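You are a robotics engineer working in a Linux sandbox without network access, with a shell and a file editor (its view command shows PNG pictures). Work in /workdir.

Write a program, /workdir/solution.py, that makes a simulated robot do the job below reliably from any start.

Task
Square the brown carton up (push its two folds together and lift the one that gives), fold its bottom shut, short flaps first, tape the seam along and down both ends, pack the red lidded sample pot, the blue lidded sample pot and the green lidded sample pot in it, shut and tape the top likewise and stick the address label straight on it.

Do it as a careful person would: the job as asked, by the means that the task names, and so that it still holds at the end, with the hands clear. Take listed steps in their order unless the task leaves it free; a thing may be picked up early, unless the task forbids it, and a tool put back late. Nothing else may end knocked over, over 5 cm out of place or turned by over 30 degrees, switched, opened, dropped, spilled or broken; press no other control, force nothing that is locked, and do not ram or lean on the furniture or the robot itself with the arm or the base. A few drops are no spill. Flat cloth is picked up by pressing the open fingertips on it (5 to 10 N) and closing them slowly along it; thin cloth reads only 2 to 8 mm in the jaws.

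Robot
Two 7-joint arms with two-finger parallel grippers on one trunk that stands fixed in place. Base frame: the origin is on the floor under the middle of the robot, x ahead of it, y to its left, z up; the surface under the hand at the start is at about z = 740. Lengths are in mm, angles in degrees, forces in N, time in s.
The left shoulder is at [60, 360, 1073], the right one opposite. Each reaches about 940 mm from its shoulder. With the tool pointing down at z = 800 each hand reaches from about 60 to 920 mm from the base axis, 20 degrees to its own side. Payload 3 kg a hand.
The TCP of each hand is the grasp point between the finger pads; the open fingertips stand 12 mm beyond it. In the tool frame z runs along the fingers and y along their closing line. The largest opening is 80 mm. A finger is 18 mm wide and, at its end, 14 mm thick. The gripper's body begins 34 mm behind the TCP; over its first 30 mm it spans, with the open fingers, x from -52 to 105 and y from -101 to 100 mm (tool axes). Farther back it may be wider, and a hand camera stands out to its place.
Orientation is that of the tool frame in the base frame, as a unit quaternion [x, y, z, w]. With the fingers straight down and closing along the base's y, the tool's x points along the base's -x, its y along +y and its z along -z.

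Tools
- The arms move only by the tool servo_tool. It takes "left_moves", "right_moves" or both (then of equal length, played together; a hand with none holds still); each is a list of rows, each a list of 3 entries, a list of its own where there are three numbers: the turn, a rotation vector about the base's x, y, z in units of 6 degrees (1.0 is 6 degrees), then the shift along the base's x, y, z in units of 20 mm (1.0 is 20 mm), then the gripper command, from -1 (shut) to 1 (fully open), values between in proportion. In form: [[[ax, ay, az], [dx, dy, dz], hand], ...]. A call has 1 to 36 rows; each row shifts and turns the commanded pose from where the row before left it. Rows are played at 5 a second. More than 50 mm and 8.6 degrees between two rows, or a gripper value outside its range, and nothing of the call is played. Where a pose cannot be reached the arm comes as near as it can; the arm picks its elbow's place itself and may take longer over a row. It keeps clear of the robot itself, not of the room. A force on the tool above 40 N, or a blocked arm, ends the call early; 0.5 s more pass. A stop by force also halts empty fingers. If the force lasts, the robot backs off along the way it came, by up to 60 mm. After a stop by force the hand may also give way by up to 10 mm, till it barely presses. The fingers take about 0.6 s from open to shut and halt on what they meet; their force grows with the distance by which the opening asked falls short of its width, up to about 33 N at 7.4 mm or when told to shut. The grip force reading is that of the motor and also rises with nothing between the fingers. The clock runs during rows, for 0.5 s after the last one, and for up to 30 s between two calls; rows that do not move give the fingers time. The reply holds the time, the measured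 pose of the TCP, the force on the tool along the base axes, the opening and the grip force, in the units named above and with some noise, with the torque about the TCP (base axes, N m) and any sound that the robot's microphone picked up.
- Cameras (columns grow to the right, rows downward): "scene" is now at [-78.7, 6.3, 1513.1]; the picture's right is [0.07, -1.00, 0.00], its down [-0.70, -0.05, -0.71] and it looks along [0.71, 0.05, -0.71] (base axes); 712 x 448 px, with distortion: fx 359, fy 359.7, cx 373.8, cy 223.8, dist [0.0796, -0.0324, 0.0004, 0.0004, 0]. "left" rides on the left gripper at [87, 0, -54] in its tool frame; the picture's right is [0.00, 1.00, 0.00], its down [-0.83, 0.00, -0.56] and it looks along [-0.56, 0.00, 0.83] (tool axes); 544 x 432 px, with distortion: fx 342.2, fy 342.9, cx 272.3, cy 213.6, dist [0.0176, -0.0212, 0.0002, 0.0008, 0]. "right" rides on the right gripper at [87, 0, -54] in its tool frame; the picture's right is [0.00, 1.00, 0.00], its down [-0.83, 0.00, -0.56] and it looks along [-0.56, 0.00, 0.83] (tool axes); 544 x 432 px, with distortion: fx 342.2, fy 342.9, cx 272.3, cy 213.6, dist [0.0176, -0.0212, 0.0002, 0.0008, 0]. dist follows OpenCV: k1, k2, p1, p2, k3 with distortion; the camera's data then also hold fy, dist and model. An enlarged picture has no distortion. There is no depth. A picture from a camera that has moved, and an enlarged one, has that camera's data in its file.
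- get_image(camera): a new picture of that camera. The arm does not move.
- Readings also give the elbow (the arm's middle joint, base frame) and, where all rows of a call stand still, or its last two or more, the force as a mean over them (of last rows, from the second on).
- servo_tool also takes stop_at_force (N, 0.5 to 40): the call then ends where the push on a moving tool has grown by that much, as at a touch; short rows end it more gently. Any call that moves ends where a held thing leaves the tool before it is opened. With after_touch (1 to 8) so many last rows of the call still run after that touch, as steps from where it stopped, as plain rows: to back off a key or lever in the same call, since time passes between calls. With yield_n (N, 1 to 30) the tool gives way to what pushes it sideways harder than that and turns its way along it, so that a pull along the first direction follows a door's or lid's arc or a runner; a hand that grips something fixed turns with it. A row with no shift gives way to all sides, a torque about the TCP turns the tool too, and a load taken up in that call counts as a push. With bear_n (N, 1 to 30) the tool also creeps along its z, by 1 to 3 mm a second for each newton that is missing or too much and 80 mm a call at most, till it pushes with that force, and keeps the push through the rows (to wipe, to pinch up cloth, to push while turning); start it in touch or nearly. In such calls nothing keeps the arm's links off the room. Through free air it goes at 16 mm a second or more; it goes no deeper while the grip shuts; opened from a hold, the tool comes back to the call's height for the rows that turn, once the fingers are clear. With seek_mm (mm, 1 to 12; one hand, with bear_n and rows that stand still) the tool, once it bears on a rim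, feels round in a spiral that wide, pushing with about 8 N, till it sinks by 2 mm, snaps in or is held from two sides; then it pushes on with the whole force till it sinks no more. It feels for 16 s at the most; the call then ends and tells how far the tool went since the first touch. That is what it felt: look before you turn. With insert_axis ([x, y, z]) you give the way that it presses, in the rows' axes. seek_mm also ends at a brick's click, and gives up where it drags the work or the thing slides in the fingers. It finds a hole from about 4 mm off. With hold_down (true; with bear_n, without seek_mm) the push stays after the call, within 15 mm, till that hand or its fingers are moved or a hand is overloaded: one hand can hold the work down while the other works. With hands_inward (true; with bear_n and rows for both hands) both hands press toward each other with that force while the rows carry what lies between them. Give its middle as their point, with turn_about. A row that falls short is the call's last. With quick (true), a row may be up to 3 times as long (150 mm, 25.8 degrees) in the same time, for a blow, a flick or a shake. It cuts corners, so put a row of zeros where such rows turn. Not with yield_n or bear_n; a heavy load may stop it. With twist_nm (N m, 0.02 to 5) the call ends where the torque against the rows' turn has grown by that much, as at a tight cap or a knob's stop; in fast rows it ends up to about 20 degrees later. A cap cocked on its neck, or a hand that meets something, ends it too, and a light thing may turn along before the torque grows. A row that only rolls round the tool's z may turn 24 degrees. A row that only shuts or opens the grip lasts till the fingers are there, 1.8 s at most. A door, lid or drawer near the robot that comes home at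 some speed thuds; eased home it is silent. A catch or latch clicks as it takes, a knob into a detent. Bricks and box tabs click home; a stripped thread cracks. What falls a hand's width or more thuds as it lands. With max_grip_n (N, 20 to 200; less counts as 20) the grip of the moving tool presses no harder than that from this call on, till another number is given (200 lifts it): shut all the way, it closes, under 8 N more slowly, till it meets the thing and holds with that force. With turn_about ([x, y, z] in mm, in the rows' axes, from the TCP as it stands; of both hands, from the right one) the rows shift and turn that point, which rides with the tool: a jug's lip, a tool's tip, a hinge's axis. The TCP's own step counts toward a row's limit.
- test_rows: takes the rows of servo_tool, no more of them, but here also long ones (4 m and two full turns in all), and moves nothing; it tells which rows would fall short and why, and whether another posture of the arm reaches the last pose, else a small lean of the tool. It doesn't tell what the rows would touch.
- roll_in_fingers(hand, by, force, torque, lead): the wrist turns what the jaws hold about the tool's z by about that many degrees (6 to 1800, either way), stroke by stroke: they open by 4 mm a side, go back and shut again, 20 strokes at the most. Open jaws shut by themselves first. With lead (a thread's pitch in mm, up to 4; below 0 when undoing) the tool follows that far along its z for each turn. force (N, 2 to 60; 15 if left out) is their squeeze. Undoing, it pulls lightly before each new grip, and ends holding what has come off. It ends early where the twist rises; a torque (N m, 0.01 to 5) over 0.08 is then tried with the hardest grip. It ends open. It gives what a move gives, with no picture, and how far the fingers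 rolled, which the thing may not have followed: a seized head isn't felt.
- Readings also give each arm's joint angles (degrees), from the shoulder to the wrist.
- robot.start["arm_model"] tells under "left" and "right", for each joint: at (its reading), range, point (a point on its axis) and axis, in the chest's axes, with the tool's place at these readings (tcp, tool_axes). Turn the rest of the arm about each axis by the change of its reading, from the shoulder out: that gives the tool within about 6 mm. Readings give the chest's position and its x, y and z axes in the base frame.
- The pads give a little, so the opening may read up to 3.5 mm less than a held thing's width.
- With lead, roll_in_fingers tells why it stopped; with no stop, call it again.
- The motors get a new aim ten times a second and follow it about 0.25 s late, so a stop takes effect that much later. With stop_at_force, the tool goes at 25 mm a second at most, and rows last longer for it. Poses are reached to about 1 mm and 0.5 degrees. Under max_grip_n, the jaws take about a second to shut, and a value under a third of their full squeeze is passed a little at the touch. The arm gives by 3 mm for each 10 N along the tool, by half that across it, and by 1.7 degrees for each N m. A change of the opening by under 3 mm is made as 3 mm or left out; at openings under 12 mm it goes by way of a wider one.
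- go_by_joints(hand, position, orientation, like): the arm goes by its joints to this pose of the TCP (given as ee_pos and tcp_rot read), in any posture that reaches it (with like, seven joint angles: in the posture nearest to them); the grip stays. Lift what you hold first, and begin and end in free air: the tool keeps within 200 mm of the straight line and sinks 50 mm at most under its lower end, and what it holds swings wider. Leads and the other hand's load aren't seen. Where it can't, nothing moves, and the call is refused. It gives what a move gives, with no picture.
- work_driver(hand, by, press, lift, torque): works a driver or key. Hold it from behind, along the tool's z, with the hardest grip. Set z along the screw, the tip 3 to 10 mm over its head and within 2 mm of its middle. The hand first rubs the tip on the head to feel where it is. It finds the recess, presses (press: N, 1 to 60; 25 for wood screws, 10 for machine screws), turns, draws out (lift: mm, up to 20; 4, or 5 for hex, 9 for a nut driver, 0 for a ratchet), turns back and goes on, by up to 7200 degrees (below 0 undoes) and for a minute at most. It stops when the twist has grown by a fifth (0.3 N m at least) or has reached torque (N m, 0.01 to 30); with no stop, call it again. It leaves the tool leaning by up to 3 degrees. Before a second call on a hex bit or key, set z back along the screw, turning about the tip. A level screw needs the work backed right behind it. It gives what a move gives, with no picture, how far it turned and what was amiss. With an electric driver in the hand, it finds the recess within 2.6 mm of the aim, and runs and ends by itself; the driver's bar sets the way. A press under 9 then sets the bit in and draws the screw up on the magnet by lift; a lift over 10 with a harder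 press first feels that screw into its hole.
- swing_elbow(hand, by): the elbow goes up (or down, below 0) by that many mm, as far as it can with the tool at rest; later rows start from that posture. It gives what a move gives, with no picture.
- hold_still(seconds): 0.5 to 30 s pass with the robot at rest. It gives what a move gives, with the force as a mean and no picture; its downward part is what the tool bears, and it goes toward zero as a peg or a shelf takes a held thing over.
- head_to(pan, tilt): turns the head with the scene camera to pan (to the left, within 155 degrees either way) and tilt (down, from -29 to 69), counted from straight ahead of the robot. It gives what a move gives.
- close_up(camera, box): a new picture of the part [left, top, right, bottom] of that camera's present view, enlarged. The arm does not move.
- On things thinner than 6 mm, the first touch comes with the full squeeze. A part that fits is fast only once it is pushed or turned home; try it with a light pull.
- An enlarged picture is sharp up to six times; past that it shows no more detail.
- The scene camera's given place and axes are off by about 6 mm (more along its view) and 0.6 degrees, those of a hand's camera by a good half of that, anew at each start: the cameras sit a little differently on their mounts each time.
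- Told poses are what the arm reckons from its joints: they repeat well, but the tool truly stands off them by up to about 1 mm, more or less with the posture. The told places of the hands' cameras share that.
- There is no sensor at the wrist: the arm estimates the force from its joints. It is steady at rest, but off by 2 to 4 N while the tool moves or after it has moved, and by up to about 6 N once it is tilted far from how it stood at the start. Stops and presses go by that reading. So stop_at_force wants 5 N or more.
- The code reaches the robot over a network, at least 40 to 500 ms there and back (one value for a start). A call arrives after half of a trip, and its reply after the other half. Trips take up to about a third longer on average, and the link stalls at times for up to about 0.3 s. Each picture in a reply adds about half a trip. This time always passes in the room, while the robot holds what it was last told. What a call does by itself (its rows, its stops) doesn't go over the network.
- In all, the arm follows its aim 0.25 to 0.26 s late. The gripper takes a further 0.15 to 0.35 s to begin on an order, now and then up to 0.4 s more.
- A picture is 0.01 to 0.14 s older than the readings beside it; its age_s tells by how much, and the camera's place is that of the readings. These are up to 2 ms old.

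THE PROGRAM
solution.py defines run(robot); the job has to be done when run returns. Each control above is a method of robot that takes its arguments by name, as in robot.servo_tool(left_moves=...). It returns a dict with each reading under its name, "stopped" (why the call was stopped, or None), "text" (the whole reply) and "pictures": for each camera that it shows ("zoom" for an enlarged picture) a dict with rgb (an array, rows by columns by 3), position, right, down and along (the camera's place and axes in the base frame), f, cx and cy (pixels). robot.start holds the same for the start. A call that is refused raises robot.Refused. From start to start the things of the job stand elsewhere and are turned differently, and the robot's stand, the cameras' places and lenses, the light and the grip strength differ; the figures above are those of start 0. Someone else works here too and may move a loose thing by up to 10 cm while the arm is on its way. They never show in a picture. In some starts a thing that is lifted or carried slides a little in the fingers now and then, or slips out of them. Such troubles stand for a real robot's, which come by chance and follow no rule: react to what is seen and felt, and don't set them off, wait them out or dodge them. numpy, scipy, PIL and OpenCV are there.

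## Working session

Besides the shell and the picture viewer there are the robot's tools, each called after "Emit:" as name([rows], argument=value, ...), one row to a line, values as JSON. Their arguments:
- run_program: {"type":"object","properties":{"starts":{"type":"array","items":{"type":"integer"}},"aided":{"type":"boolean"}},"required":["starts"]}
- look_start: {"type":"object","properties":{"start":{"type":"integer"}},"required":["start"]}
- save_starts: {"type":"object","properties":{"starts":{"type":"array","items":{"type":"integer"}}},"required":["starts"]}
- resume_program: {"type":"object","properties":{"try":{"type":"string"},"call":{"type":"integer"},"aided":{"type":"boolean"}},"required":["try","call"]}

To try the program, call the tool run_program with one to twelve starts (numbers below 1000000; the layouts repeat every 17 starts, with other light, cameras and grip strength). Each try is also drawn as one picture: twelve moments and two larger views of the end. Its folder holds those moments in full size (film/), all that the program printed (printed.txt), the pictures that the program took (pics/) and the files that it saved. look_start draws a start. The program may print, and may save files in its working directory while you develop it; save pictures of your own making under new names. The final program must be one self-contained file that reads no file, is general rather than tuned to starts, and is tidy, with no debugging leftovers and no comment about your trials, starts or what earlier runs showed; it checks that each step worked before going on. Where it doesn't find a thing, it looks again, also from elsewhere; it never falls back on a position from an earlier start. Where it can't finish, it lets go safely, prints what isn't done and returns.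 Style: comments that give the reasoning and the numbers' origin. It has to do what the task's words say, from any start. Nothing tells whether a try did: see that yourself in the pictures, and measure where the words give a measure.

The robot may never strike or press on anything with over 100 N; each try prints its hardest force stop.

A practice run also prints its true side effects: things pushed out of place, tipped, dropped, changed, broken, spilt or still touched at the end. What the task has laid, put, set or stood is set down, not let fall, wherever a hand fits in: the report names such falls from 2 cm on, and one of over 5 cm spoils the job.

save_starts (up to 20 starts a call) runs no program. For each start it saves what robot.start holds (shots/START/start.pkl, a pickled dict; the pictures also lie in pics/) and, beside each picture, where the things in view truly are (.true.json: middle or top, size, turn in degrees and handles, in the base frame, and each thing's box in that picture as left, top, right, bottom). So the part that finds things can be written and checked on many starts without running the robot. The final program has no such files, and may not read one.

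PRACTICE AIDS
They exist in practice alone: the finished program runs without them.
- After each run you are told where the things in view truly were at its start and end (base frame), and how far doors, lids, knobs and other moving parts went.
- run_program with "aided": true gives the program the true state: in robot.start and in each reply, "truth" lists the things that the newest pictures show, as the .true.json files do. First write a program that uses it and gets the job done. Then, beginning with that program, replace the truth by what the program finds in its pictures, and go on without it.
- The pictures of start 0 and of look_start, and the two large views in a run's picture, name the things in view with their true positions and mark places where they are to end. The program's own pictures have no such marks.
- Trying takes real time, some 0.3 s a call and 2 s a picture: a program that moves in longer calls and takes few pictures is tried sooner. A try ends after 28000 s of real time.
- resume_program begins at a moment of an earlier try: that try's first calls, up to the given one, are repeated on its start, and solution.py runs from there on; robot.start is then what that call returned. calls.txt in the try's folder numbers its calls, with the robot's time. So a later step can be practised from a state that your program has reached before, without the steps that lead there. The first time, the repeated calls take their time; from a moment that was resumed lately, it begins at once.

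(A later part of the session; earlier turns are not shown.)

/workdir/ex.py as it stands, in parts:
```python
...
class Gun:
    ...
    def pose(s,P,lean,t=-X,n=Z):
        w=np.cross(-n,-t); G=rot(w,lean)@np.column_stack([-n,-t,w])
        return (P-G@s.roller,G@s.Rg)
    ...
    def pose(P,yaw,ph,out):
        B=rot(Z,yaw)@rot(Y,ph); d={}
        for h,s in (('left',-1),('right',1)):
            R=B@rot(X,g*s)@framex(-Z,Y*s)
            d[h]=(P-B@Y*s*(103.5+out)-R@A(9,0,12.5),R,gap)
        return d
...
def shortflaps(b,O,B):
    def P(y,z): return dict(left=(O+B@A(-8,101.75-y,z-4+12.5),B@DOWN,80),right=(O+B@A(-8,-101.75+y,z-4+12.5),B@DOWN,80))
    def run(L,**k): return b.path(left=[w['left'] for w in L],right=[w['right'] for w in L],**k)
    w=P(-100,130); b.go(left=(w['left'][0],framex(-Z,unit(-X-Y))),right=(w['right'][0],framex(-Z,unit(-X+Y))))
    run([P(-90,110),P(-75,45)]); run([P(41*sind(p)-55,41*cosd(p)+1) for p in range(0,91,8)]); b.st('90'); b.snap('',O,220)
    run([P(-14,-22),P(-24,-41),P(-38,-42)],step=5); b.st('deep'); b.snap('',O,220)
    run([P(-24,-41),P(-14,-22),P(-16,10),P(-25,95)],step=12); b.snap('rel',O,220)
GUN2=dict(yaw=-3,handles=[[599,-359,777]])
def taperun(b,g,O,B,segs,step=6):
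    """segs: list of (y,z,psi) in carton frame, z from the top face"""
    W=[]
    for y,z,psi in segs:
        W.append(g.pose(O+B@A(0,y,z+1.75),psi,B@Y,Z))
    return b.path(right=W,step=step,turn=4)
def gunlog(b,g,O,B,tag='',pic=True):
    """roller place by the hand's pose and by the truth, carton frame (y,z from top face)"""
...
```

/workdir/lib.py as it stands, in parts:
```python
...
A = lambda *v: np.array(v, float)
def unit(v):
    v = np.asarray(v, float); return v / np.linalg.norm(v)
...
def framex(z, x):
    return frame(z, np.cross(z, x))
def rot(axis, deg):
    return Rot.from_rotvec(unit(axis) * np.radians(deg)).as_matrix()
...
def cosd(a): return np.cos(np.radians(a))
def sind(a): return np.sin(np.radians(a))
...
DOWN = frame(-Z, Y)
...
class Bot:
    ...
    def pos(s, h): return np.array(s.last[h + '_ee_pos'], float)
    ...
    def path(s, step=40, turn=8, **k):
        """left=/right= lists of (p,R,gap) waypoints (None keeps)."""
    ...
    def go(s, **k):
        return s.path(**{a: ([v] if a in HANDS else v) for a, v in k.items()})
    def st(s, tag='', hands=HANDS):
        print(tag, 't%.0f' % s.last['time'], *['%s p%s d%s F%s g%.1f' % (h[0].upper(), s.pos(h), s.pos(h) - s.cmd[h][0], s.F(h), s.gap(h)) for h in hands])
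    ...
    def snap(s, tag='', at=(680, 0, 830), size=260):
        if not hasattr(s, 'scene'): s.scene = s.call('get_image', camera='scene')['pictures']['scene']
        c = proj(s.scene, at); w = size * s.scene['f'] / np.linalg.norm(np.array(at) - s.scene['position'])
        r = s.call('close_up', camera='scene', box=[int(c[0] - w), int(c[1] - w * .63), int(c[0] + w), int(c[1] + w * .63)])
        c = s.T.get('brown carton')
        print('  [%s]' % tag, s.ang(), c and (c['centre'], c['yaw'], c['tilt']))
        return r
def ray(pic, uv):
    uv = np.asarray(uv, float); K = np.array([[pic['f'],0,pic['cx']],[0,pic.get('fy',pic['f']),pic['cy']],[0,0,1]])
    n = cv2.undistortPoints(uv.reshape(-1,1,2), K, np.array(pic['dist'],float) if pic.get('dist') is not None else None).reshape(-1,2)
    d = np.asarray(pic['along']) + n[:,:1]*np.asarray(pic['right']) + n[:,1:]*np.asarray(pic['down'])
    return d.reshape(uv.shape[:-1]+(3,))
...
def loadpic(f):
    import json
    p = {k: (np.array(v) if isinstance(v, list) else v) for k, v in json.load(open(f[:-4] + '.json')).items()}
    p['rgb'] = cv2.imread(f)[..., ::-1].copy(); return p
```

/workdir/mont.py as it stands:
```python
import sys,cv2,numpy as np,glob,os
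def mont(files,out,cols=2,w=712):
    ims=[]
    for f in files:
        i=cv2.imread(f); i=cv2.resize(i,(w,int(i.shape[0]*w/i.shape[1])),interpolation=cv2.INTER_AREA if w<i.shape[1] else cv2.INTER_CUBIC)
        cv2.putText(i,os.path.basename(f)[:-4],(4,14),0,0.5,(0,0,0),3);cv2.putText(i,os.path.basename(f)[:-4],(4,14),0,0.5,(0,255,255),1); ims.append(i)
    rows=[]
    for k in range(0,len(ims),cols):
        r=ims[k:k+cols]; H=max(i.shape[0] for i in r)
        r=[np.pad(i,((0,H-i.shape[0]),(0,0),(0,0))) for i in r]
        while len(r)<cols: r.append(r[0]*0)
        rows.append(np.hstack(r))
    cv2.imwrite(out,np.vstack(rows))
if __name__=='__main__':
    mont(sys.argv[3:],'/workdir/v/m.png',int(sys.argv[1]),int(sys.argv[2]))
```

View /workdir/v/m.png

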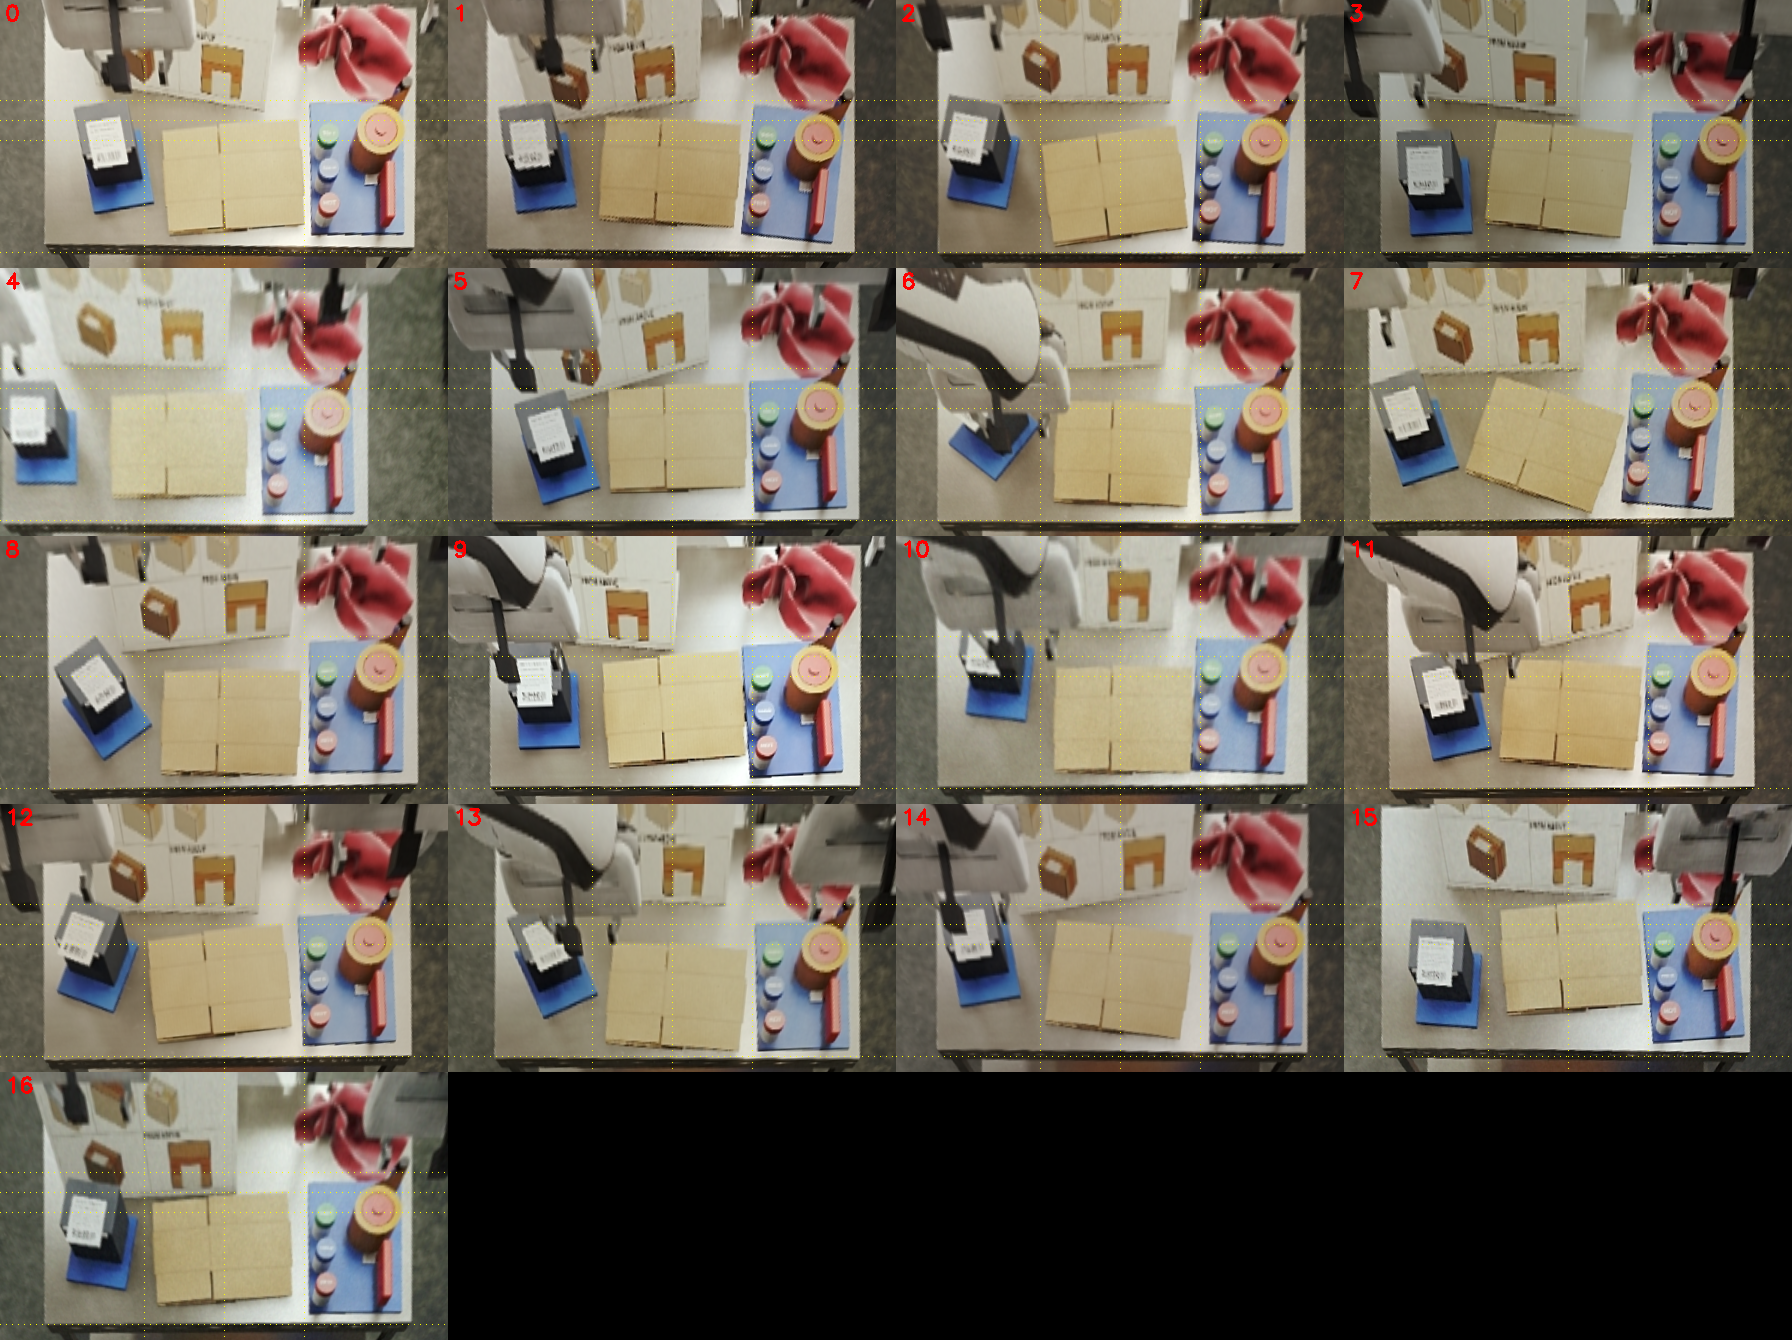

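```bash
cd /workdir; cat >> lib.py <<'E'
def tri(obs):
    M=np.zeros((3,3)); r=np.zeros(3)
    for p,uv in obs:
        d=unit(ray(p,uv)); Q=np.eye(3)-np.outer(d,d); M+=Q; r+=Q@p['position']
    return np.linalg.solve(M,r)
E
python3 - <<'E'
exec(open('lib.py').read())
a=loadpic('runs/028_start2/pics/100_scene.png'); b=loadpic('runs/028_start2/pics/102_right.png')
k=544/712
print(tri([(a,(466,78)),(b,((1022-712)*k,(630-448)*k))]), tri([(a,(467,172)),(b,((1200-712)*k,(780-448)*k))]))
E
cat >> ex.py <<'E'
def heard(r):
    t=[l for l in r['text'].split('\n') if l.startswith('heard')]
    return t[0] if t else ''
def box2(b,yaw,end='bottom'):
    f=A(*b.T['front %s flap'%end]['pivot']); k=A(*b.T['back %s flap'%end]['pivot']); y=b.T['brown carton']['yaw']+90
    y=yaw+(y-yaw+90)%180-90
    return (f+k)/2,y
def turn(b,O,yaw,O1,yaw1):
    def P(s,up=0,gap=0):
        B=rot(Z,yaw+(yaw1-yaw)*s); return (O+(O1-O)*s+B@A(-71.75,0,58+up),B@framex(-Z,Y),gap)
    b.go(left=([600,330,1100],DOWN)); b.go(right=P(0,80,40)); b.go(right=P(0,0,40),step=20); b.go(right=P(0,0,0))
    b.path(right=[P(s) for s in np.linspace(0,1,20)[1:]]); b.go(right=P(1,0,40)); b.go(right=P(1,60,40),step=20)
def longflaps2(b,O,B,inc=40):
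    def P(al,off=0,up=0):
        x=72-48*sind(al)+9*cosd(al)*0+1.75*cosd(al)+off; z=48*cosd(al)+1.75*sind(al)+up
        d={}
        for h,s in (('left',1),('right',-1)):
            R=B@rot(Y,inc*s)@framex(-Z,X*s)
            w=np.clip((al-inc+15)/30,0,1)
            d[h]=(O+B@A(s*x,0,z)-R@A(-9+18*w,0,12.5),R,60)
        return d
    p=P(0,30,90); b.go(**p); b.go(**P(0,15),step=15); b.st('pre')
    W=[P(al) for al in np.arange(0,91,5)]
    b.path(left=[w['left'] for w in W],right=[w['right'] for w in W]); b.st('90'); b.snap('',O,220)
    W=[P(al) for al in (70,50,35)]+[P(35,20,50)]
    b.path(left=[w['left'] for w in W],right=[w['right'] for w in W]); b.snap('rel',O,220)
def holdboth(b,O,B,press=8):
    R=B@rot(X,-30)@framex(-Z,Y)
    P=lambda z:(O+B@A(0,70,z+1.75)-R@A(9,0,12.5),R,50)
    b.go(left=P(110)); b.go(left=P(50),step=20); b.go(left=P(-press),step=6); b.st('hold',('left',)); b.snap('',O,220)
E
cat > solution.py <<'E'
exec(open('/workdir/ex.py').read())
def run(robot):
    b = Bot(robot); b.snap('',(630,20,880)); O,yaw=box2(b,0); print(O,yaw)
    shortflaps(b,O,rot(Z,yaw)); O,yaw=box2(b,0); print(O,yaw)
    turn(b,O,yaw,A(625,30,O[2]),90); b.go(right=([600,-250,1100],DOWN,80)); b.snap('',(630,20,880)); O,yaw=box2(b,90); print(O,yaw)
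    longflaps2(b,O,rot(Z,yaw)); b.go(right=([600,-300,1020],DOWN,80)); b.snap('',(630,20,880)); O,yaw=box2(b,90); print(O,yaw)
    holdboth(b,O,rot(Z,yaw)); print(box2(b,90),b.cmd['left'])
    g=Gun(b); b.T['red tape gun']=GUN2
E
sed -i "s/    g=Gun(b); b.T\['red tape gun'\]=GUN2/    b.T['red tape gun']=GUN2; g=Gun(b); g.take()/" solution.py
```

```text
[1096.7 -107.   982.6] [ 882.  -150.6  772.1]
```

Emit:
resume_program(try="026_start2", call=43, aided=true)

```text
start 2: the program ran to its end; ended at 142 s after 35 calls; force stops 0; side effects: wc gun is still touched; wc carton back bottom is still touched; wc carton front bottom is still touched; picture: runs/035_start2/film.png
truly, at the start (base frame, mm): brown carton middle [674.0, 77.0, 742.0], turned -83.0 degrees; red lidded sample pot middle [582.0, -216.0, 770.0], turned -93.0 degrees; brown carton inside top [624.0, 71.0, 813.0], turned -83.0 degrees; blue lidded sample pot middle [662.0, -220.0, 770.0], turned -93.0 degrees; green lidded sample pot middle [741.0, -224.0, 770.0], turned -93.0 degrees; address label middle [712.0, 337.0, 823.0], turned -101.0 degrees; red tape gun middle [694.0, -347.0, 777.0], turned -3.0 degrees; sample board middle [703.0, -308.0, 744.0], turned -93.0 degrees; brown carton left bottom flap middle [583.0, 97.0, 748.0], turned to 0.0 degrees (shut 90.0, open 0.0); label feeder middle [745.0, 331.0, 785.0], turned -101.0 degrees; brown carton left wall middle [670.0, 107.0, 748.0], turned to 2.0 degrees (shut 90.0, open 0.0); brown carton front bottom flap middle [583.0, 66.0, 742.0], turned to 0.0 degrees (shut 90.0, open 0.0); brown carton right bottom flap middle [607.0, -102.0, 744.0], turned to -0.0 degrees (shut 90.0, open 0.0); brown carton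 back bottom flap middle [600.0, -73.0, 751.0], turned to 0.0 degrees (shut 90.0, open 0.0); label board middle [729.0, 334.0, 744.0], turned -101.0 degrees; brown carton right wall middle [694.0, -92.0, 744.0], turned to 2.0 degrees (shut 90.0, open 0.0)
truly, at the end (base frame, mm): brown carton middle [623.0, -46.0, 866.0], turned 1.0 degrees; red lidded sample pot middle [582.0, -216.0, 770.0], turned -93.0 degrees; blue lidded sample pot middle [662.0, -220.0, 770.0], turned -93.0 degrees; green lidded sample pot middle [740.0, -225.0, 770.0], turned -93.0 degrees; address label middle [712.0, 337.0, 823.0], turned -101.0 degrees; brown carton left bottom flap middle [559.0, 24.0, 917.0], turned to 91.2 degrees (shut 90.0, open 0.0); red tape gun middle [693.0, -347.0, 927.0], turned -3.0 degrees; brown carton front bottom flap middle [623.0, -10.0, 922.0], turned to 90.4 degrees (shut 90.0, open 0.0); brown carton back bottom flap middle [628.0, 62.0, 922.0], turned to 90.4 degrees (shut 90.0, open 0.0); brown carton left wall middle [524.0, 25.0, 866.0], turned to 87.2 degrees (shut 90.0, open 0.0); brown carton back wall middle [628.0, 98.0, 866.0], turned to 92.8 degrees (shut 90.0, open 0.0); brown carton left top flap middle [524.0, 25.0, 779.0], turned to 0.0 degrees (shut 90.0, open 0.0); brown carton back top flap middle [628.0, 97.0, 775.0], turned to 0.8 degrees (shut 90.0, open 0.0); brown carton front top flap middle [623.0, -45.0, 775.0], turned to 2.1 degrees (shut 90.0, open 0.0); sample board middle [702.0, -308.0, 744.0], turned -93.0 degrees; label feeder middle [745.0, 331.0, 785.0], turned -101.0 degrees
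truly, parts that move: brown carton left bottom flap turns from 90 (shut) to 0 (open) degrees: 0 at the start, 0 to 172 on the way, 91.2 at the end; brown carton left wall turns from 90 (shut) to 0 (open) degrees: 2 at the start, 2 to 89.2 on the way, 87.2 at the end; brown carton front bottom flap turns from 90 (shut) to 0 (open) degrees: 0 at the start, -0.1 to 90.4 on the way, 90.4 at the end; brown carton right bottom flap turns from 90 (shut) to 0 (open) degrees: -0 at the start, -0 to 172 on the way, 91.3 at the end; brown carton back bottom flap turns from 90 (shut) to 0 (open) degrees: 0 at the start, 0 to 90.4 on the way, 90.4 at the end; brown carton right wall turns from 90 (shut) to 0 (open) degrees: 2 at the start, 2 to 89.2 on the way, 87.2 at the end; brown carton back wall turns from 90 (shut) to 0 (open) degrees: 91.1 at the start, 90.8 to 92.8 on the way, 92.8 at the end; brown carton left top flap turns from 90 (shut) to 0 (open) degrees: 0 at the start, 0 to 0 on the way, 0 at the end
  [] bbf=-0 bw=91.1 fbf=0.2 lbf=0 ltf=0 lw=88.9 rbf=-0 rtf=-0 rw=88.9 ([557.0, 20.0, 866.0], -90.0, 90)
[629.  19. 922.] 0.0
90 t88 L p[621.6 132.3 935.4] d[ 0.6 -2.5  2.5] F[-0.8 -0.6  4.7] g80.0 R p[620.5 -94.9 935.6] d[-0.5  1.9  2.7] F[0.6 3.1 4. ] g80.0
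  [] bbf=-0 btf=0.4 bw=90.8 fbf=0.2 ftf=0.6 lbf=84.8 ltf=0 lw=89.2 rbf=83.6 rtf=-0 rw=89.2 ([557.0, 20.0, 866.0], -90.0, 90)
deep t91 L p[620.4 153.7 888.9] d[-0.6 -5.1  0.4] F[-0.5 -7.   1.4] g80.0 R p[ 619.5 -115.6  887.9] d[-1.5  5.2 -0.6] F[ 0.3 10.  -0.8] g80.0
  [] bbf=-0 btf=0.7 bw=90.8 fbf=0.2 ftf=0.4 lbf=172 ltf=0 lw=89.2 rbf=172 rtf=-0 rw=89.2 ([556.0, 20.0, 867.0], -90.0, 90)
  [rel] bbf=-0 btf=0.7 bw=91.8 fbf=0.2 ftf=0.4 lbf=91.3 ltf=0 lw=88.2 rbf=91.5 rtf=-0 rw=88.2 ([557.0, 19.0, 866.0], -89.0, 90)
[629.  19. 922.] 1.0
  [] bbf=-0 bw=92.8 fbf=-0.1 lbf=91.3 lw=87.2 rbf=91.4 ([623.0, -42.0, 866.0], 0.0, 90)
[626.  30. 922.] 90.0
pre t117 L p[626.9 134.7 974.3] d[0.9 1.  0.5] F[-2.   3.1 -0.1] g60.2 R p[624.  -74.1 974.1] d[-2.  -0.4  0.3] F[-1.3  1.8 -0.1] g60.2
90 t122 L p[628.   57.6 941.9] d[2.  2.5 2.8] F[-1.1  5.5  6.5] g59.8 R p[625.6   3.3 942. ] d[-0.4 -1.6  2.9] F[ 0.6 -2.6  3. ] g60.2
  [] bbf=86.2 btf=1.3 bw=92.8 fbf=85.8 ftf=0.3 lbf=91.2 lw=87.2 rbf=91.3 rtf=-0 rw=87.2 ([624.0, -41.0, 866.0], 0.0, 90)
  [rel] bbf=42.2 btf=1.2 bw=92.8 fbf=42.2 ftf=0.4 lbf=91.2 ltf=0 lw=87.2 rbf=91.3 rw=87.2 ([623.0, -42.0, 866.0], 0.0, 90)
  [] bbf=42.2 btf=1.2 bw=92.8 fbf=42.2 lbf=91.2 ltf=0 lw=87.2 rbf=91.3 rtf=-0 rw=87.2 ([623.0, -42.0, 866.0], 0.0, 90)
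[626.  30. 922.] 90.0
hold t134 L p[558.1  29.7 938.3] d[ 0.6 -0.3  7.2] F[-2.6  0.  16.9] g49.0
  [] bbf=90.4 btf=1.1 bw=92.8 fbf=90.4 ftf=1.8 lbf=91.2 ltf=0 lw=87.2 rbf=91.3 rtf=-0 rw=87.2 ([623.0, -46.0, 866.0], 1.0, 90)
(array([625.5,  26. , 922. ]), 91.0) (array([557.5,  30. , 931.1]), array([[-0.9,  0. ,  0.5],
       [ 0. ,  1. , -0. ],
       [-0.5,  0. , -0.9]]))
gun t142 R p[ 641.5 -360.9  925.3] d[-2.4  0.5  0.3] F[-0.9  0.1 -5.2] g21.8
```

```bash
cd /workdir; python3 mont.py 3 500 $(ls runs/035*/pics/*.png | grep -E 'zoom|left' | tail -6)
```

```text
(no output)
```

View /workdir/v/m.png

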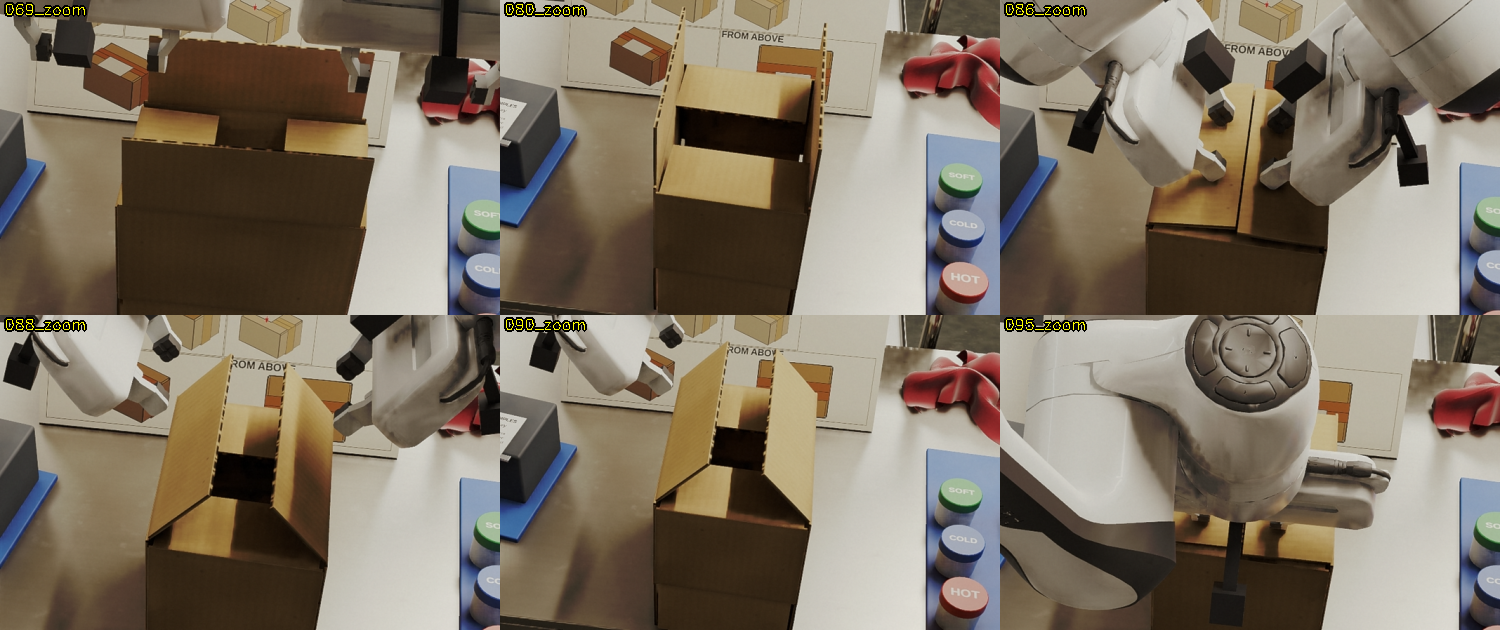

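```bash
cd /workdir; cat >> ex.py <<'E'
def holdside(b,O,B,press=7,inc=45,y=0):
    R=B@rot(Y,inc)@framex(-Z,X)
    P=lambda z,x=0:(O+B@A(52+x,y,z+1.75)-R@A(9,0,12.5),R,80)
    b.go(left=(b.cmd['left'][0]+Z*40,),step=10); b.go(left=(b.cmd['left'][0]+B@A(140,0,40),)); b.go(left=P(40,60)); b.go(left=P(10),step=20); b.go(left=P(-press),step=6); b.st('side',('left',))
E
cat > solution.py <<'E'
exec(open('/workdir/ex.py').read())
def run(robot):
    b = Bot(robot); b.T['red tape gun']=GUN2; b.g['left']=50
    b.cmd['left']=(b.pos('left')-Z*7,b.R('left'))
    g=Gun(b)
    O=A(625.5,26,922); B=rot(Z,91)
    def J(): print(b.last['right_joint angles'],b.last['left_joint angles'])
    def M(y,z,psi,pic=False,step=4):
        r=taperun(b,g,O,B,[(y,z,psi)],step); gunlog(b,g,O,B,str((y,z,psi))+heard(r),pic)
    b.go(right=([700,-300,1050],)); b.go(right=([790,-150,1130],g.pose(O,-25,B@Y,Z)[1])); J()
    M(-135,20,-25,step=30); M(-130,-55,-25,step=20); J()
    for y in (-117,-115,-113.5,-112,-110.5): M(y,-55,-25)
    M(-110.5,-35,-25); M(-110.5,-8,-25);  M(-110,2,-25); M(-107,8,-25); M(-100,10,-20); M(-85,9.5,-10); M(-30,9.5,-10,True); J()
    holdside(b,O,B); J()
    M(50,9.5,0,step=8); M(95,9.5,10,True); J()
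E
```

```text
(no output)
```

Emit:
resume_program(try="035_start2", call=78, aided=true)

```text
start 2: the program ran to its end; ended at 189 s after 26 calls; force stops 0; side effects: wc gun is still touched; wc carton back bottom is still touched; picture: runs/036_start2/film.png
truly, at the start (base frame, mm): brown carton middle [674.0, 77.0, 742.0], turned -83.0 degrees; red lidded sample pot middle [582.0, -216.0, 770.0], turned -93.0 degrees; brown carton inside top [624.0, 71.0, 813.0], turned -83.0 degrees; blue lidded sample pot middle [662.0, -220.0, 770.0], turned -93.0 degrees; green lidded sample pot middle [741.0, -224.0, 770.0], turned -93.0 degrees; address label middle [712.0, 337.0, 823.0], turned -101.0 degrees; red tape gun middle [694.0, -347.0, 777.0], turned -3.0 degrees; sample board middle [703.0, -308.0, 744.0], turned -93.0 degrees; brown carton left bottom flap middle [583.0, 97.0, 748.0], turned to 0.0 degrees (shut 90.0, open 0.0); label feeder middle [745.0, 331.0, 785.0], turned -101.0 degrees; brown carton left wall middle [670.0, 107.0, 748.0], turned to 2.0 degrees (shut 90.0, open 0.0); brown carton front bottom flap middle [583.0, 66.0, 742.0], turned to 0.0 degrees (shut 90.0, open 0.0); brown carton right bottom flap middle [607.0, -102.0, 744.0], turned to -0.0 degrees (shut 90.0, open 0.0); brown carton back bottom flap middle [600.0, -73.0, 751.0], turned to 0.0 degrees (shut 90.0, open 0.0); label board middle [729.0, 334.0, 744.0], turned -101.0 degrees; brown carton right wall middle [694.0, -92.0, 744.0], turned to 2.0 degrees (shut 90.0, open 0.0)
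truly, at the end (base frame, mm): brown carton middle [623.0, -46.0, 866.0], turned 1.0 degrees; red lidded sample pot middle [582.0, -216.0, 770.0], turned -93.0 degrees; blue lidded sample pot middle [662.0, -220.0, 770.0], turned -93.0 degrees; green lidded sample pot middle [740.0, -225.0, 770.0], turned -93.0 degrees; address label middle [712.0, 337.0, 823.0], turned -101.0 degrees; brown carton back bottom flap middle [629.0, 62.0, 922.0], turned to 90.4 degrees (shut 90.0, open 0.0); brown carton back wall middle [628.0, 98.0, 866.0], turned to 92.8 degrees (shut 90.0, open 0.0); red tape gun middle [558.0, 23.0, 1084.0], turned -5.0 degrees; brown carton left bottom flap middle [559.0, 24.0, 917.0], turned to 91.2 degrees (shut 90.0, open 0.0); brown carton front bottom flap middle [623.0, -10.0, 922.0], turned to 90.3 degrees (shut 90.0, open 0.0); brown carton left wall middle [524.0, 25.0, 866.0], turned to 87.2 degrees (shut 90.0, open 0.0); brown carton back top flap middle [628.0, 97.0, 775.0], turned to 1.1 degrees (shut 90.0, open 0.0); brown carton left top flap middle [524.0, 25.0, 779.0], turned to 0.0 degrees (shut 90.0, open 0.0); brown carton front top flap middle [623.0, -45.0, 775.0], turned to 1.7 degrees (shut 90.0, open 0.0); label feeder middle [745.0, 331.0, 785.0], turned -101.0 degrees; label board middle [729.0, 334.0, 744.0], turned -101.0 degrees
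truly, parts that move: brown carton left bottom flap turns from 90 (shut) to 0 (open) degrees: 0 at the start, 0 to 172 on the way, 91.2 at the end; brown carton left wall turns from 90 (shut) to 0 (open) degrees: 2 at the start, 2 to 89.2 on the way, 87.2 at the end; brown carton front bottom flap turns from 90 (shut) to 0 (open) degrees: 0 at the start, -0.1 to 90.4 on the way, 90.3 at the end; brown carton right bottom flap turns from 90 (shut) to 0 (open) degrees: -0 at the start, -0 to 172 on the way, 91.3 at the end; brown carton back bottom flap turns from 90 (shut) to 0 (open) degrees: 0 at the start, 0 to 90.4 on the way, 90.4 at the end; brown carton right wall turns from 90 (shut) to 0 (open) degrees: 2 at the start, 2 to 89.2 on the way, 87.2 at the end; brown carton back wall turns from 90 (shut) to 0 (open) degrees: 91.1 at the start, 90.8 to 92.8 on the way, 92.8 at the end; brown carton left top flap turns from 90 (shut) to 0 (open) degrees: 0 at the start, 0 to 0 on the way, 0 at the end
end (1 is at the shoulder); short by 5.0 mm and 0.0 degrees)']
(-112, -55, -25) t157 hand:[-56.7 -86.3  -3.6] F[1.8 3.  1. ] g24.3 L[-3.1  0.6 18.2]
   SHORT right 66.2 1.3 [7.2, 71.8, 15.4, 26.5, 62.5, 81.6, 111.3] [' can: row 4 (row 4: joint 7 at its end (1 is at the shoulder); short by 5.0 mm and 0.0 degrees)']
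(-110.5, -55, -25) t159 hand:[-46.4 -86.5 -11.2] F[4.  0.5 1.1] g25.3 L[-3.6  0.9 18.8]
   SHORT right 51.5 1.0 [7.4, 72.6, 16.8, 25.5, 60.8, 81.1, 111.4] ['hed as far as the arm can: row 2 (row 2: the arm is stretched; short by 5.0 mm and 0.0 degrees)']
(-110.5, -35, -25) t160 hand:[-43.  -87.2 -14.5] F[2.7 2.4 1.2] g25.9 L[-2.9  0.7 18.4]
   SHORT right 46.8 1.5 [7.3, 72.7, 17.7, 25.5, 59.5, 80.6, 111.9] ['hed as far as the arm can: row 2 (row 2: the arm is stretched; short by 5.0 mm and 0.0 degrees)']
(-110.5, -8, -25) t161 hand:[-41.8 -86.5 -14.4] F[ 2.3  1.6 -0.2] g25.9 L[-3.1  0.6 18.1]
   SHORT right 46.8 1.1 [7.1, 73.0, 19.9, 25.1, 57.4, 80.1, 111.9] ['hed as far as the arm can: row 2 (row 2: the arm is stretched; short by 5.0 mm and 0.0 degrees)']
(-110, 2, -25) t162 hand:[-39.  -86.9 -14.2] F[2.5 1.7 1.1] g25.9 L[-3.1  0.4 18.5]
   SHORT right 46.6 1.3 [7.2, 72.8, 20.5, 25.4, 56.7, 79.5, 111.9] ['hed as far as the arm can: row 2 (row 2: the arm is stretched; short by 5.0 mm and 0.0 degrees)']
(-107, 8, -25) t163 hand:[-36.9 -88.  -15.2] F[ 3.   2.9 -0.5] g26.2 L[-2.9  0.2 18.1]
   SHORT right 8.2 0.9 [8.8, 71.5, 24.5, 25.1, 53.2, 76.1, 108.7] ['an: row 12 (row 12: joint 7 at its end (1 is at the shoulder); short by 5.0 mm and 0.0 degrees)']
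(-100, 10, -20) t166 hand:[  -5.6 -100.6    3.1] F[ 2.9  0.5 -4.4] g23.7 L[-3.2  0.4 18.4]
(-85, 9.5, -10)heard: rip t169 hand:[ -0.7 -84.2   8.6] F[ 2.9  0.3 -4. ] g22.7 L[-2.9  0.2 18.7]
(-30, 9.5, -10)heard: rip, rip t172 hand:[ -0.3 -29.8  10.1] F[ 3.3 -0.4  0.6] g22.4 L[-2.5  0.3 18.1] truepsi -12.0 handpsi -10.3 f=90.4 b=90.4 []
[-4.9, 37.0, 32.2, 83.3, 66.1, 59.9, 80.7] [8.9, 14.6, 24.4, 127.8, -62.4, 24.1, 86.5]
side t181 L p[625.6  81.4 938.4] d[1.1 0.9 6.4] F[-6.3  2.1 13.5] g80.0
[-4.8, 36.9, 32.1, 83.3, 66.1, 60.0, 80.9] [16.7, 21.1, 2.1, 115.8, 64.2, 46.7, -118.4]
(50, 9.5, 0)heard: rip, rip t184 hand:[-1.3 49.2 11.5] F[4.5 0.1 7.2] g22.1 L[-6.3  2.4 13.6]
(95, 9.5, 10)heard: rip, rip, rip t189 hand:[-1.  90.1 11.8] F[ 4.4 -2.1  8.9] g21.8 L[-5.7  2.1 13.2] truepsi 11.5 handpsi 11.1 b=90.4 f=90.3 []
[-12.5, 0.0, 39.6, 126.3, 95.1, 58.0, 44.7] [16.8, 21.1, 2.1, 115.8, 64.0, 46.5, -118.2]
```

```bash
cd /workdir; python3 mont.py 2 700 $(ls runs/036*/pics/*.png | grep -E 'zoom|left' | tail -2)
```

```text
(no output)
```

View /workdir/v/m.png

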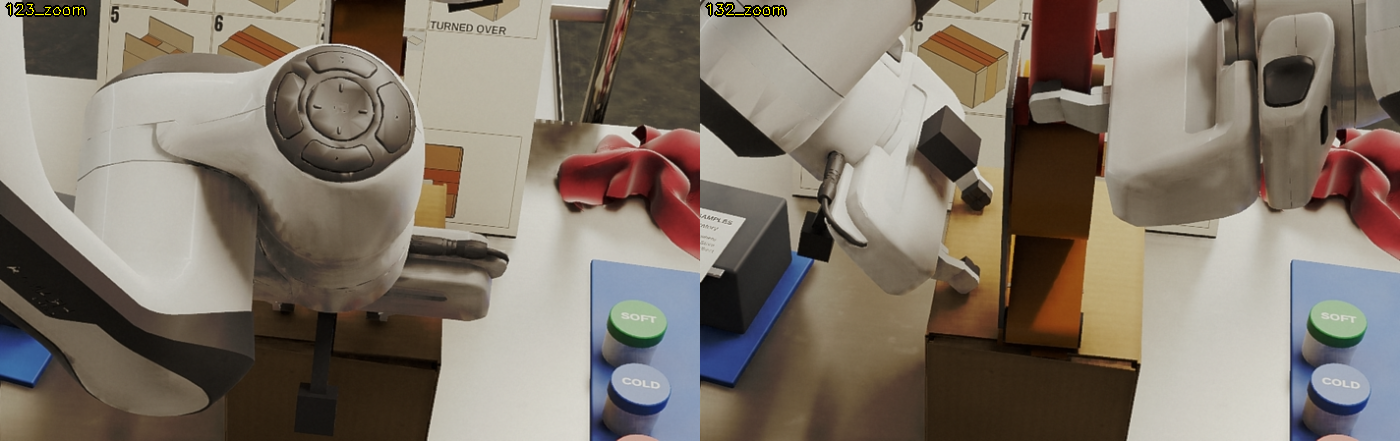

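```bash
cd /workdir; cat > solution.py <<'E'
exec(open('/workdir/ex.py').read())
def run(robot):
    b = Bot(robot); b.T['red tape gun']=GUN2
    b.cmd['left']=(b.pos('left')-Z*6.4,b.R('left'))
    g=Gun(b)
    O=A(625.5,26,922); B=rot(Z,91)
    def J(): print(b.last['right_joint angles'])
    def M(y,z,psi,pic=False,step=4):
        r=taperun(b,g,O,B,[(y,z,psi)],step); gunlog(b,g,O,B,str((y,z,psi))+heard(r),pic)
    M(104,9.5,25); M(111,5,40); M(115,-4,50); M(117,-12,55);M(115,-20,55); M(113.5,-30,55); M(112,-40,55); M(111,-55,55,True); J()
    for p in (48,42,38,34,30): M(112,-55,p,p==30)
    M(130,-55,40,True); M(150,-10,30,True); J()
E
```

```text
(no output)
```

Emit:
resume_program(try="036_start2", call=104, aided=true)

```text
start 2: the program ran to its end; ended at 221 s after 20 calls; force stops 0; side effects: wc gun is still touched; wc carton back bottom is still touched; picture: runs/037_start2/film.png
truly, at the start (base frame, mm): brown carton middle [674.0, 77.0, 742.0], turned -83.0 degrees; red lidded sample pot middle [582.0, -216.0, 770.0], turned -93.0 degrees; brown carton inside top [624.0, 71.0, 813.0], turned -83.0 degrees; blue lidded sample pot middle [662.0, -220.0, 770.0], turned -93.0 degrees; green lidded sample pot middle [741.0, -224.0, 770.0], turned -93.0 degrees; address label middle [712.0, 337.0, 823.0], turned -101.0 degrees; red tape gun middle [694.0, -347.0, 777.0], turned -3.0 degrees; sample board middle [703.0, -308.0, 744.0], turned -93.0 degrees; brown carton left bottom flap middle [583.0, 97.0, 748.0], turned to 0.0 degrees (shut 90.0, open 0.0); label feeder middle [745.0, 331.0, 785.0], turned -101.0 degrees; brown carton left wall middle [670.0, 107.0, 748.0], turned to 2.0 degrees (shut 90.0, open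 0.0); brown carton front bottom flap middle [583.0, 66.0, 742.0], turned to 0.0 degrees (shut 90.0, open 0.0); brown carton right bottom flap middle [607.0, -102.0, 744.0], turned to -0.0 degrees (shut 90.0, open 0.0); brown carton back bottom flap middle [600.0, -73.0, 751.0], turned to 0.0 degrees (shut 90.0, open 0.0); label board middle [729.0, 334.0, 744.0], turned -101.0 degrees; brown carton right wall middle [694.0, -92.0, 744.0], turned to 2.0 degrees (shut 90.0, open 0.0)
truly, at the end (base frame, mm): red lidded sample pot middle [582.0, -216.0, 770.0], turned -93.0 degrees; blue lidded sample pot middle [662.0, -220.0, 770.0], turned -93.0 degrees; green lidded sample pot middle [740.0, -225.0, 770.0], turned -93.0 degrees; address label middle [712.0, 337.0, 823.0], turned -101.0 degrees; brown carton back bottom flap middle [629.0, 62.0, 922.0], turned to 90.4 degrees (shut 90.0, open 0.0); red tape gun middle [445.0, 16.0, 1062.0], turned -19.0 degrees; brown carton back wall middle [628.0, 98.0, 866.0], turned to 92.8 degrees (shut 90.0, open 0.0); brown carton left bottom flap middle [560.0, 24.0, 917.0], turned to 91.2 degrees (shut 90.0, open 0.0); brown carton front bottom flap middle [623.0, -10.0, 922.0], turned to 90.4 degrees (shut 90.0, open 0.0); brown carton left wall middle [524.0, 26.0, 866.0], turned to 87.2 degrees (shut 90.0, open 0.0); brown carton back top flap middle [628.0, 97.0, 775.0], turned to 1.1 degrees (shut 90.0, open 0.0); brown carton left top flap middle [524.0, 25.0, 779.0], turned to 0.0 degrees (shut 90.0, open 0.0); brown carton front top flap middle [623.0, -45.0, 775.0], turned to 1.4 degrees (shut 90.0, open 0.0); label feeder middle [745.0, 331.0, 785.0], turned -101.0 degrees; label board middle [729.0, 334.0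, 744.0], turned -101.0 degrees; carton leaflet middle [991.0, 77.0, 873.0], turned -90.0 degrees
truly, parts that move: brown carton left bottom flap turns from 90 (shut) to 0 (open) degrees: 0 at the start, 0 to 91.2 on the way, 91.2 at the end; brown carton left wall turns from 90 (shut) to 0 (open) degrees: 2 at the start, 2 to 87.2 on the way, 87.2 at the end; brown carton front bottom flap turns from 90 (shut) to 0 (open) degrees: 0 at the start, 0 to 90.4 on the way, 90.4 at the end; brown carton right bottom flap turns from 90 (shut) to 0 (open) degrees: -0 at the start, -0 to 91.3 on the way, 91.3 at the end; brown carton back bottom flap turns from 90 (shut) to 0 (open) degrees: 0 at the start, 0 to 90.4 on the way, 90.4 at the end; brown carton right wall turns from 90 (shut) to 0 (open) degrees: 2 at the start, 2 to 2 on the way, 2 at the end; brown carton back wall turns from 90 (shut) to 0 (open) degrees: 92.8 at the start, 92.8 to 92.8 on the way, 92.8 at the end; brown carton left top flap turns from 90 (shut) to 0 (open) degrees: 0 at the start, 0 to 0 on the way, 0 at the end
(104, 9.5, 25) t193 hand:[ -2.7 101.   10.7] F[ 3.5  0.2 10. ] g22.1 L[-5.6  0.6 14. ]
(111, 5, 40) t196 hand:[ -1.  109.    5.5] F[4.  0.4 5.1] g22.7 L[-5.9  0.  14.8]
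(115, -4, 50) t199 hand:[  0.3 113.   -2.7] F[ 4.6 -0.6  4.3] g23.7 L[-5.4  0.3 14. ]
(117, -12, 55) t201 hand:[  1.  117.9  -9. ] F[4.7 0.3 3.5] g24.3 L[-5.5  0.3 14.2]
(115, -20, 55) t202 hand:[  1.8 117.4 -15.7] F[4.9 5.3 7.5] g25.3 L[-4.8  0.3 13.8]
(113.5, -30, 55) t203 hand:[  1.5 114.3 -25.4] F[4.2 2.2 4.3] g26.9 L[-5.5  0.6 14. ]
(112, -40, 55)heard: rip t204 hand:[  1.3 111.8 -34.3] F[3.4 2.1 4.2] g28.2 L[-5.3  0.2 13.9]
(111, -55, 55) t206 hand:[  2.  110.1 -48.6] F[3.2 2.  5.8] g30.4 L[-5.1 -0.3 14.1] truepsi 77.4 handpsi 56.1 b=90.4 f=90.4 []
[-48.7, 82.8, 82.2, 162.3, -3.9, -33.3, 37.0]
(112, -55, 48) t208 hand:[  0.8 109.9 -48.3] F[4.3 1.2 6. ] g31.4 L[-5.6  0.3 14.4]
(112, -55, 42) t210 hand:[  1.1 109.3 -48.3] F[3.8 0.5 5.4] g32.0 L[-5.6  0.6 14.4]
(112, -55, 38) t211 hand:[  0.6 108.9 -47.4] F[3.6 2.  8.9] g32.6 L[-5.   0.5 13.7]
(112, -55, 34) t212 hand:[  0.8 108.7 -47.2] F[4.3 4.4 8.4] g33.6 L[-4.  -0.1 13.3]
(112, -55, 30) t214 hand:[  0.8 106.8 -47.1] F[5.6 3.8 9.8] g34.6 L[-5.   0.6 14.2] truepsi 61.3 handpsi 32.2 b=90.4 f=90.4 []
(130, -55, 40) t217 hand:[ -0.9 134.  -55.2] F[ 2.9 -0.3  0.4] g34.6 L[-5.1  1.  14.2] truepsi 68.2 handpsi 39.0 b=90.4 f=90.4 []
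(150, -10, 30)heard: snap t221 hand:[  0.6 159.7 -14.1] F[ 4.1  0.9 -6.9] g22.1 L[-5.3  1.  14.5] truepsi 27.4 handpsi 27.0 b=90.4 f=90.4 []
[-56.4, 70.0, 102.5, 155.6, 21.0, -13.7, 64.0]
```

```bash
cd /workdir; python3 mont.py 2 700 $(ls runs/037*/pics/*.png | grep -E 'zoom|left' | tail -4)
```

```text
(no output)
```

View /workdir/v/m.png

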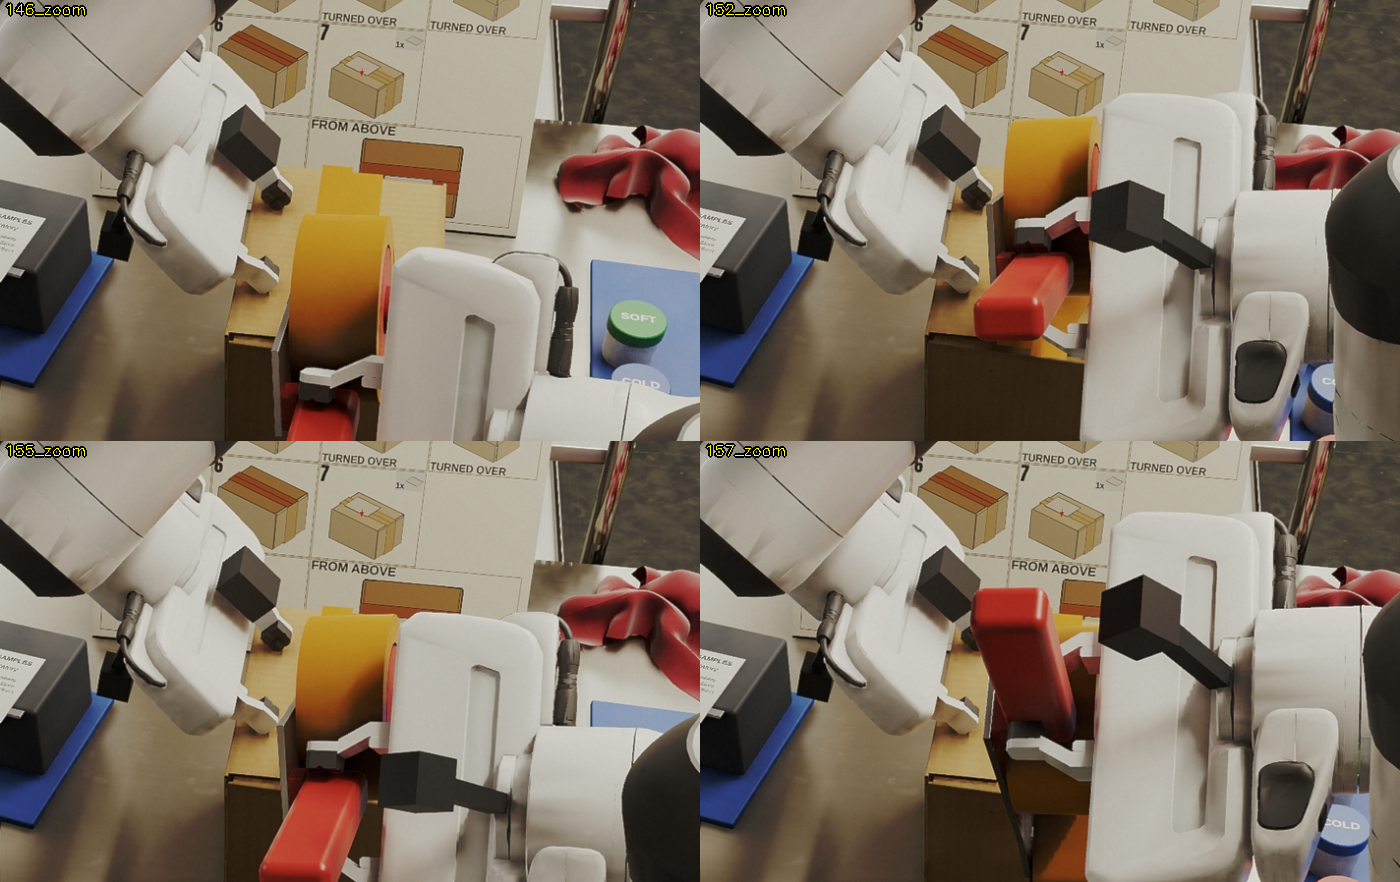

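```bash
cd /workdir; cat > solution.py <<'E'
exec(open('/workdir/ex.py').read())
def run(robot):
    b = Bot(robot); b.T['red tape gun']=GUN2
    b.cmd['left']=(b.pos('left')-Z*6.4,b.R('left'))
    g=Gun(b)
    O=A(625.5,26,922); B=rot(Z,91)
    def J(): print(b.last['right_joint angles'])
    def M(y,z,psi,pic=False,step=4):
        r=taperun(b,g,O,B,[(y,z,psi)],step); gunlog(b,g,O,B,str((y,z,psi))+heard(r),pic)
    M(100,10,0); M(112,12,0); M(122,4,20); M(124,-10,50); M(117,-14,52);M(115,-14,52); M(113,-14,52); M(113,-35,52); M(113,-55,52); J()
    for p in (46,42,38,34,30,25): M(113,-55,p,p==25)
    M(130,-55,35); M(150,-10,20);  M(140,50,0,step=20); J()
    b.go(right=(b.cmd['right'][0]+A(50,-120,0),)); b.snap('',O,220)
E
```

```text
(no output)
```

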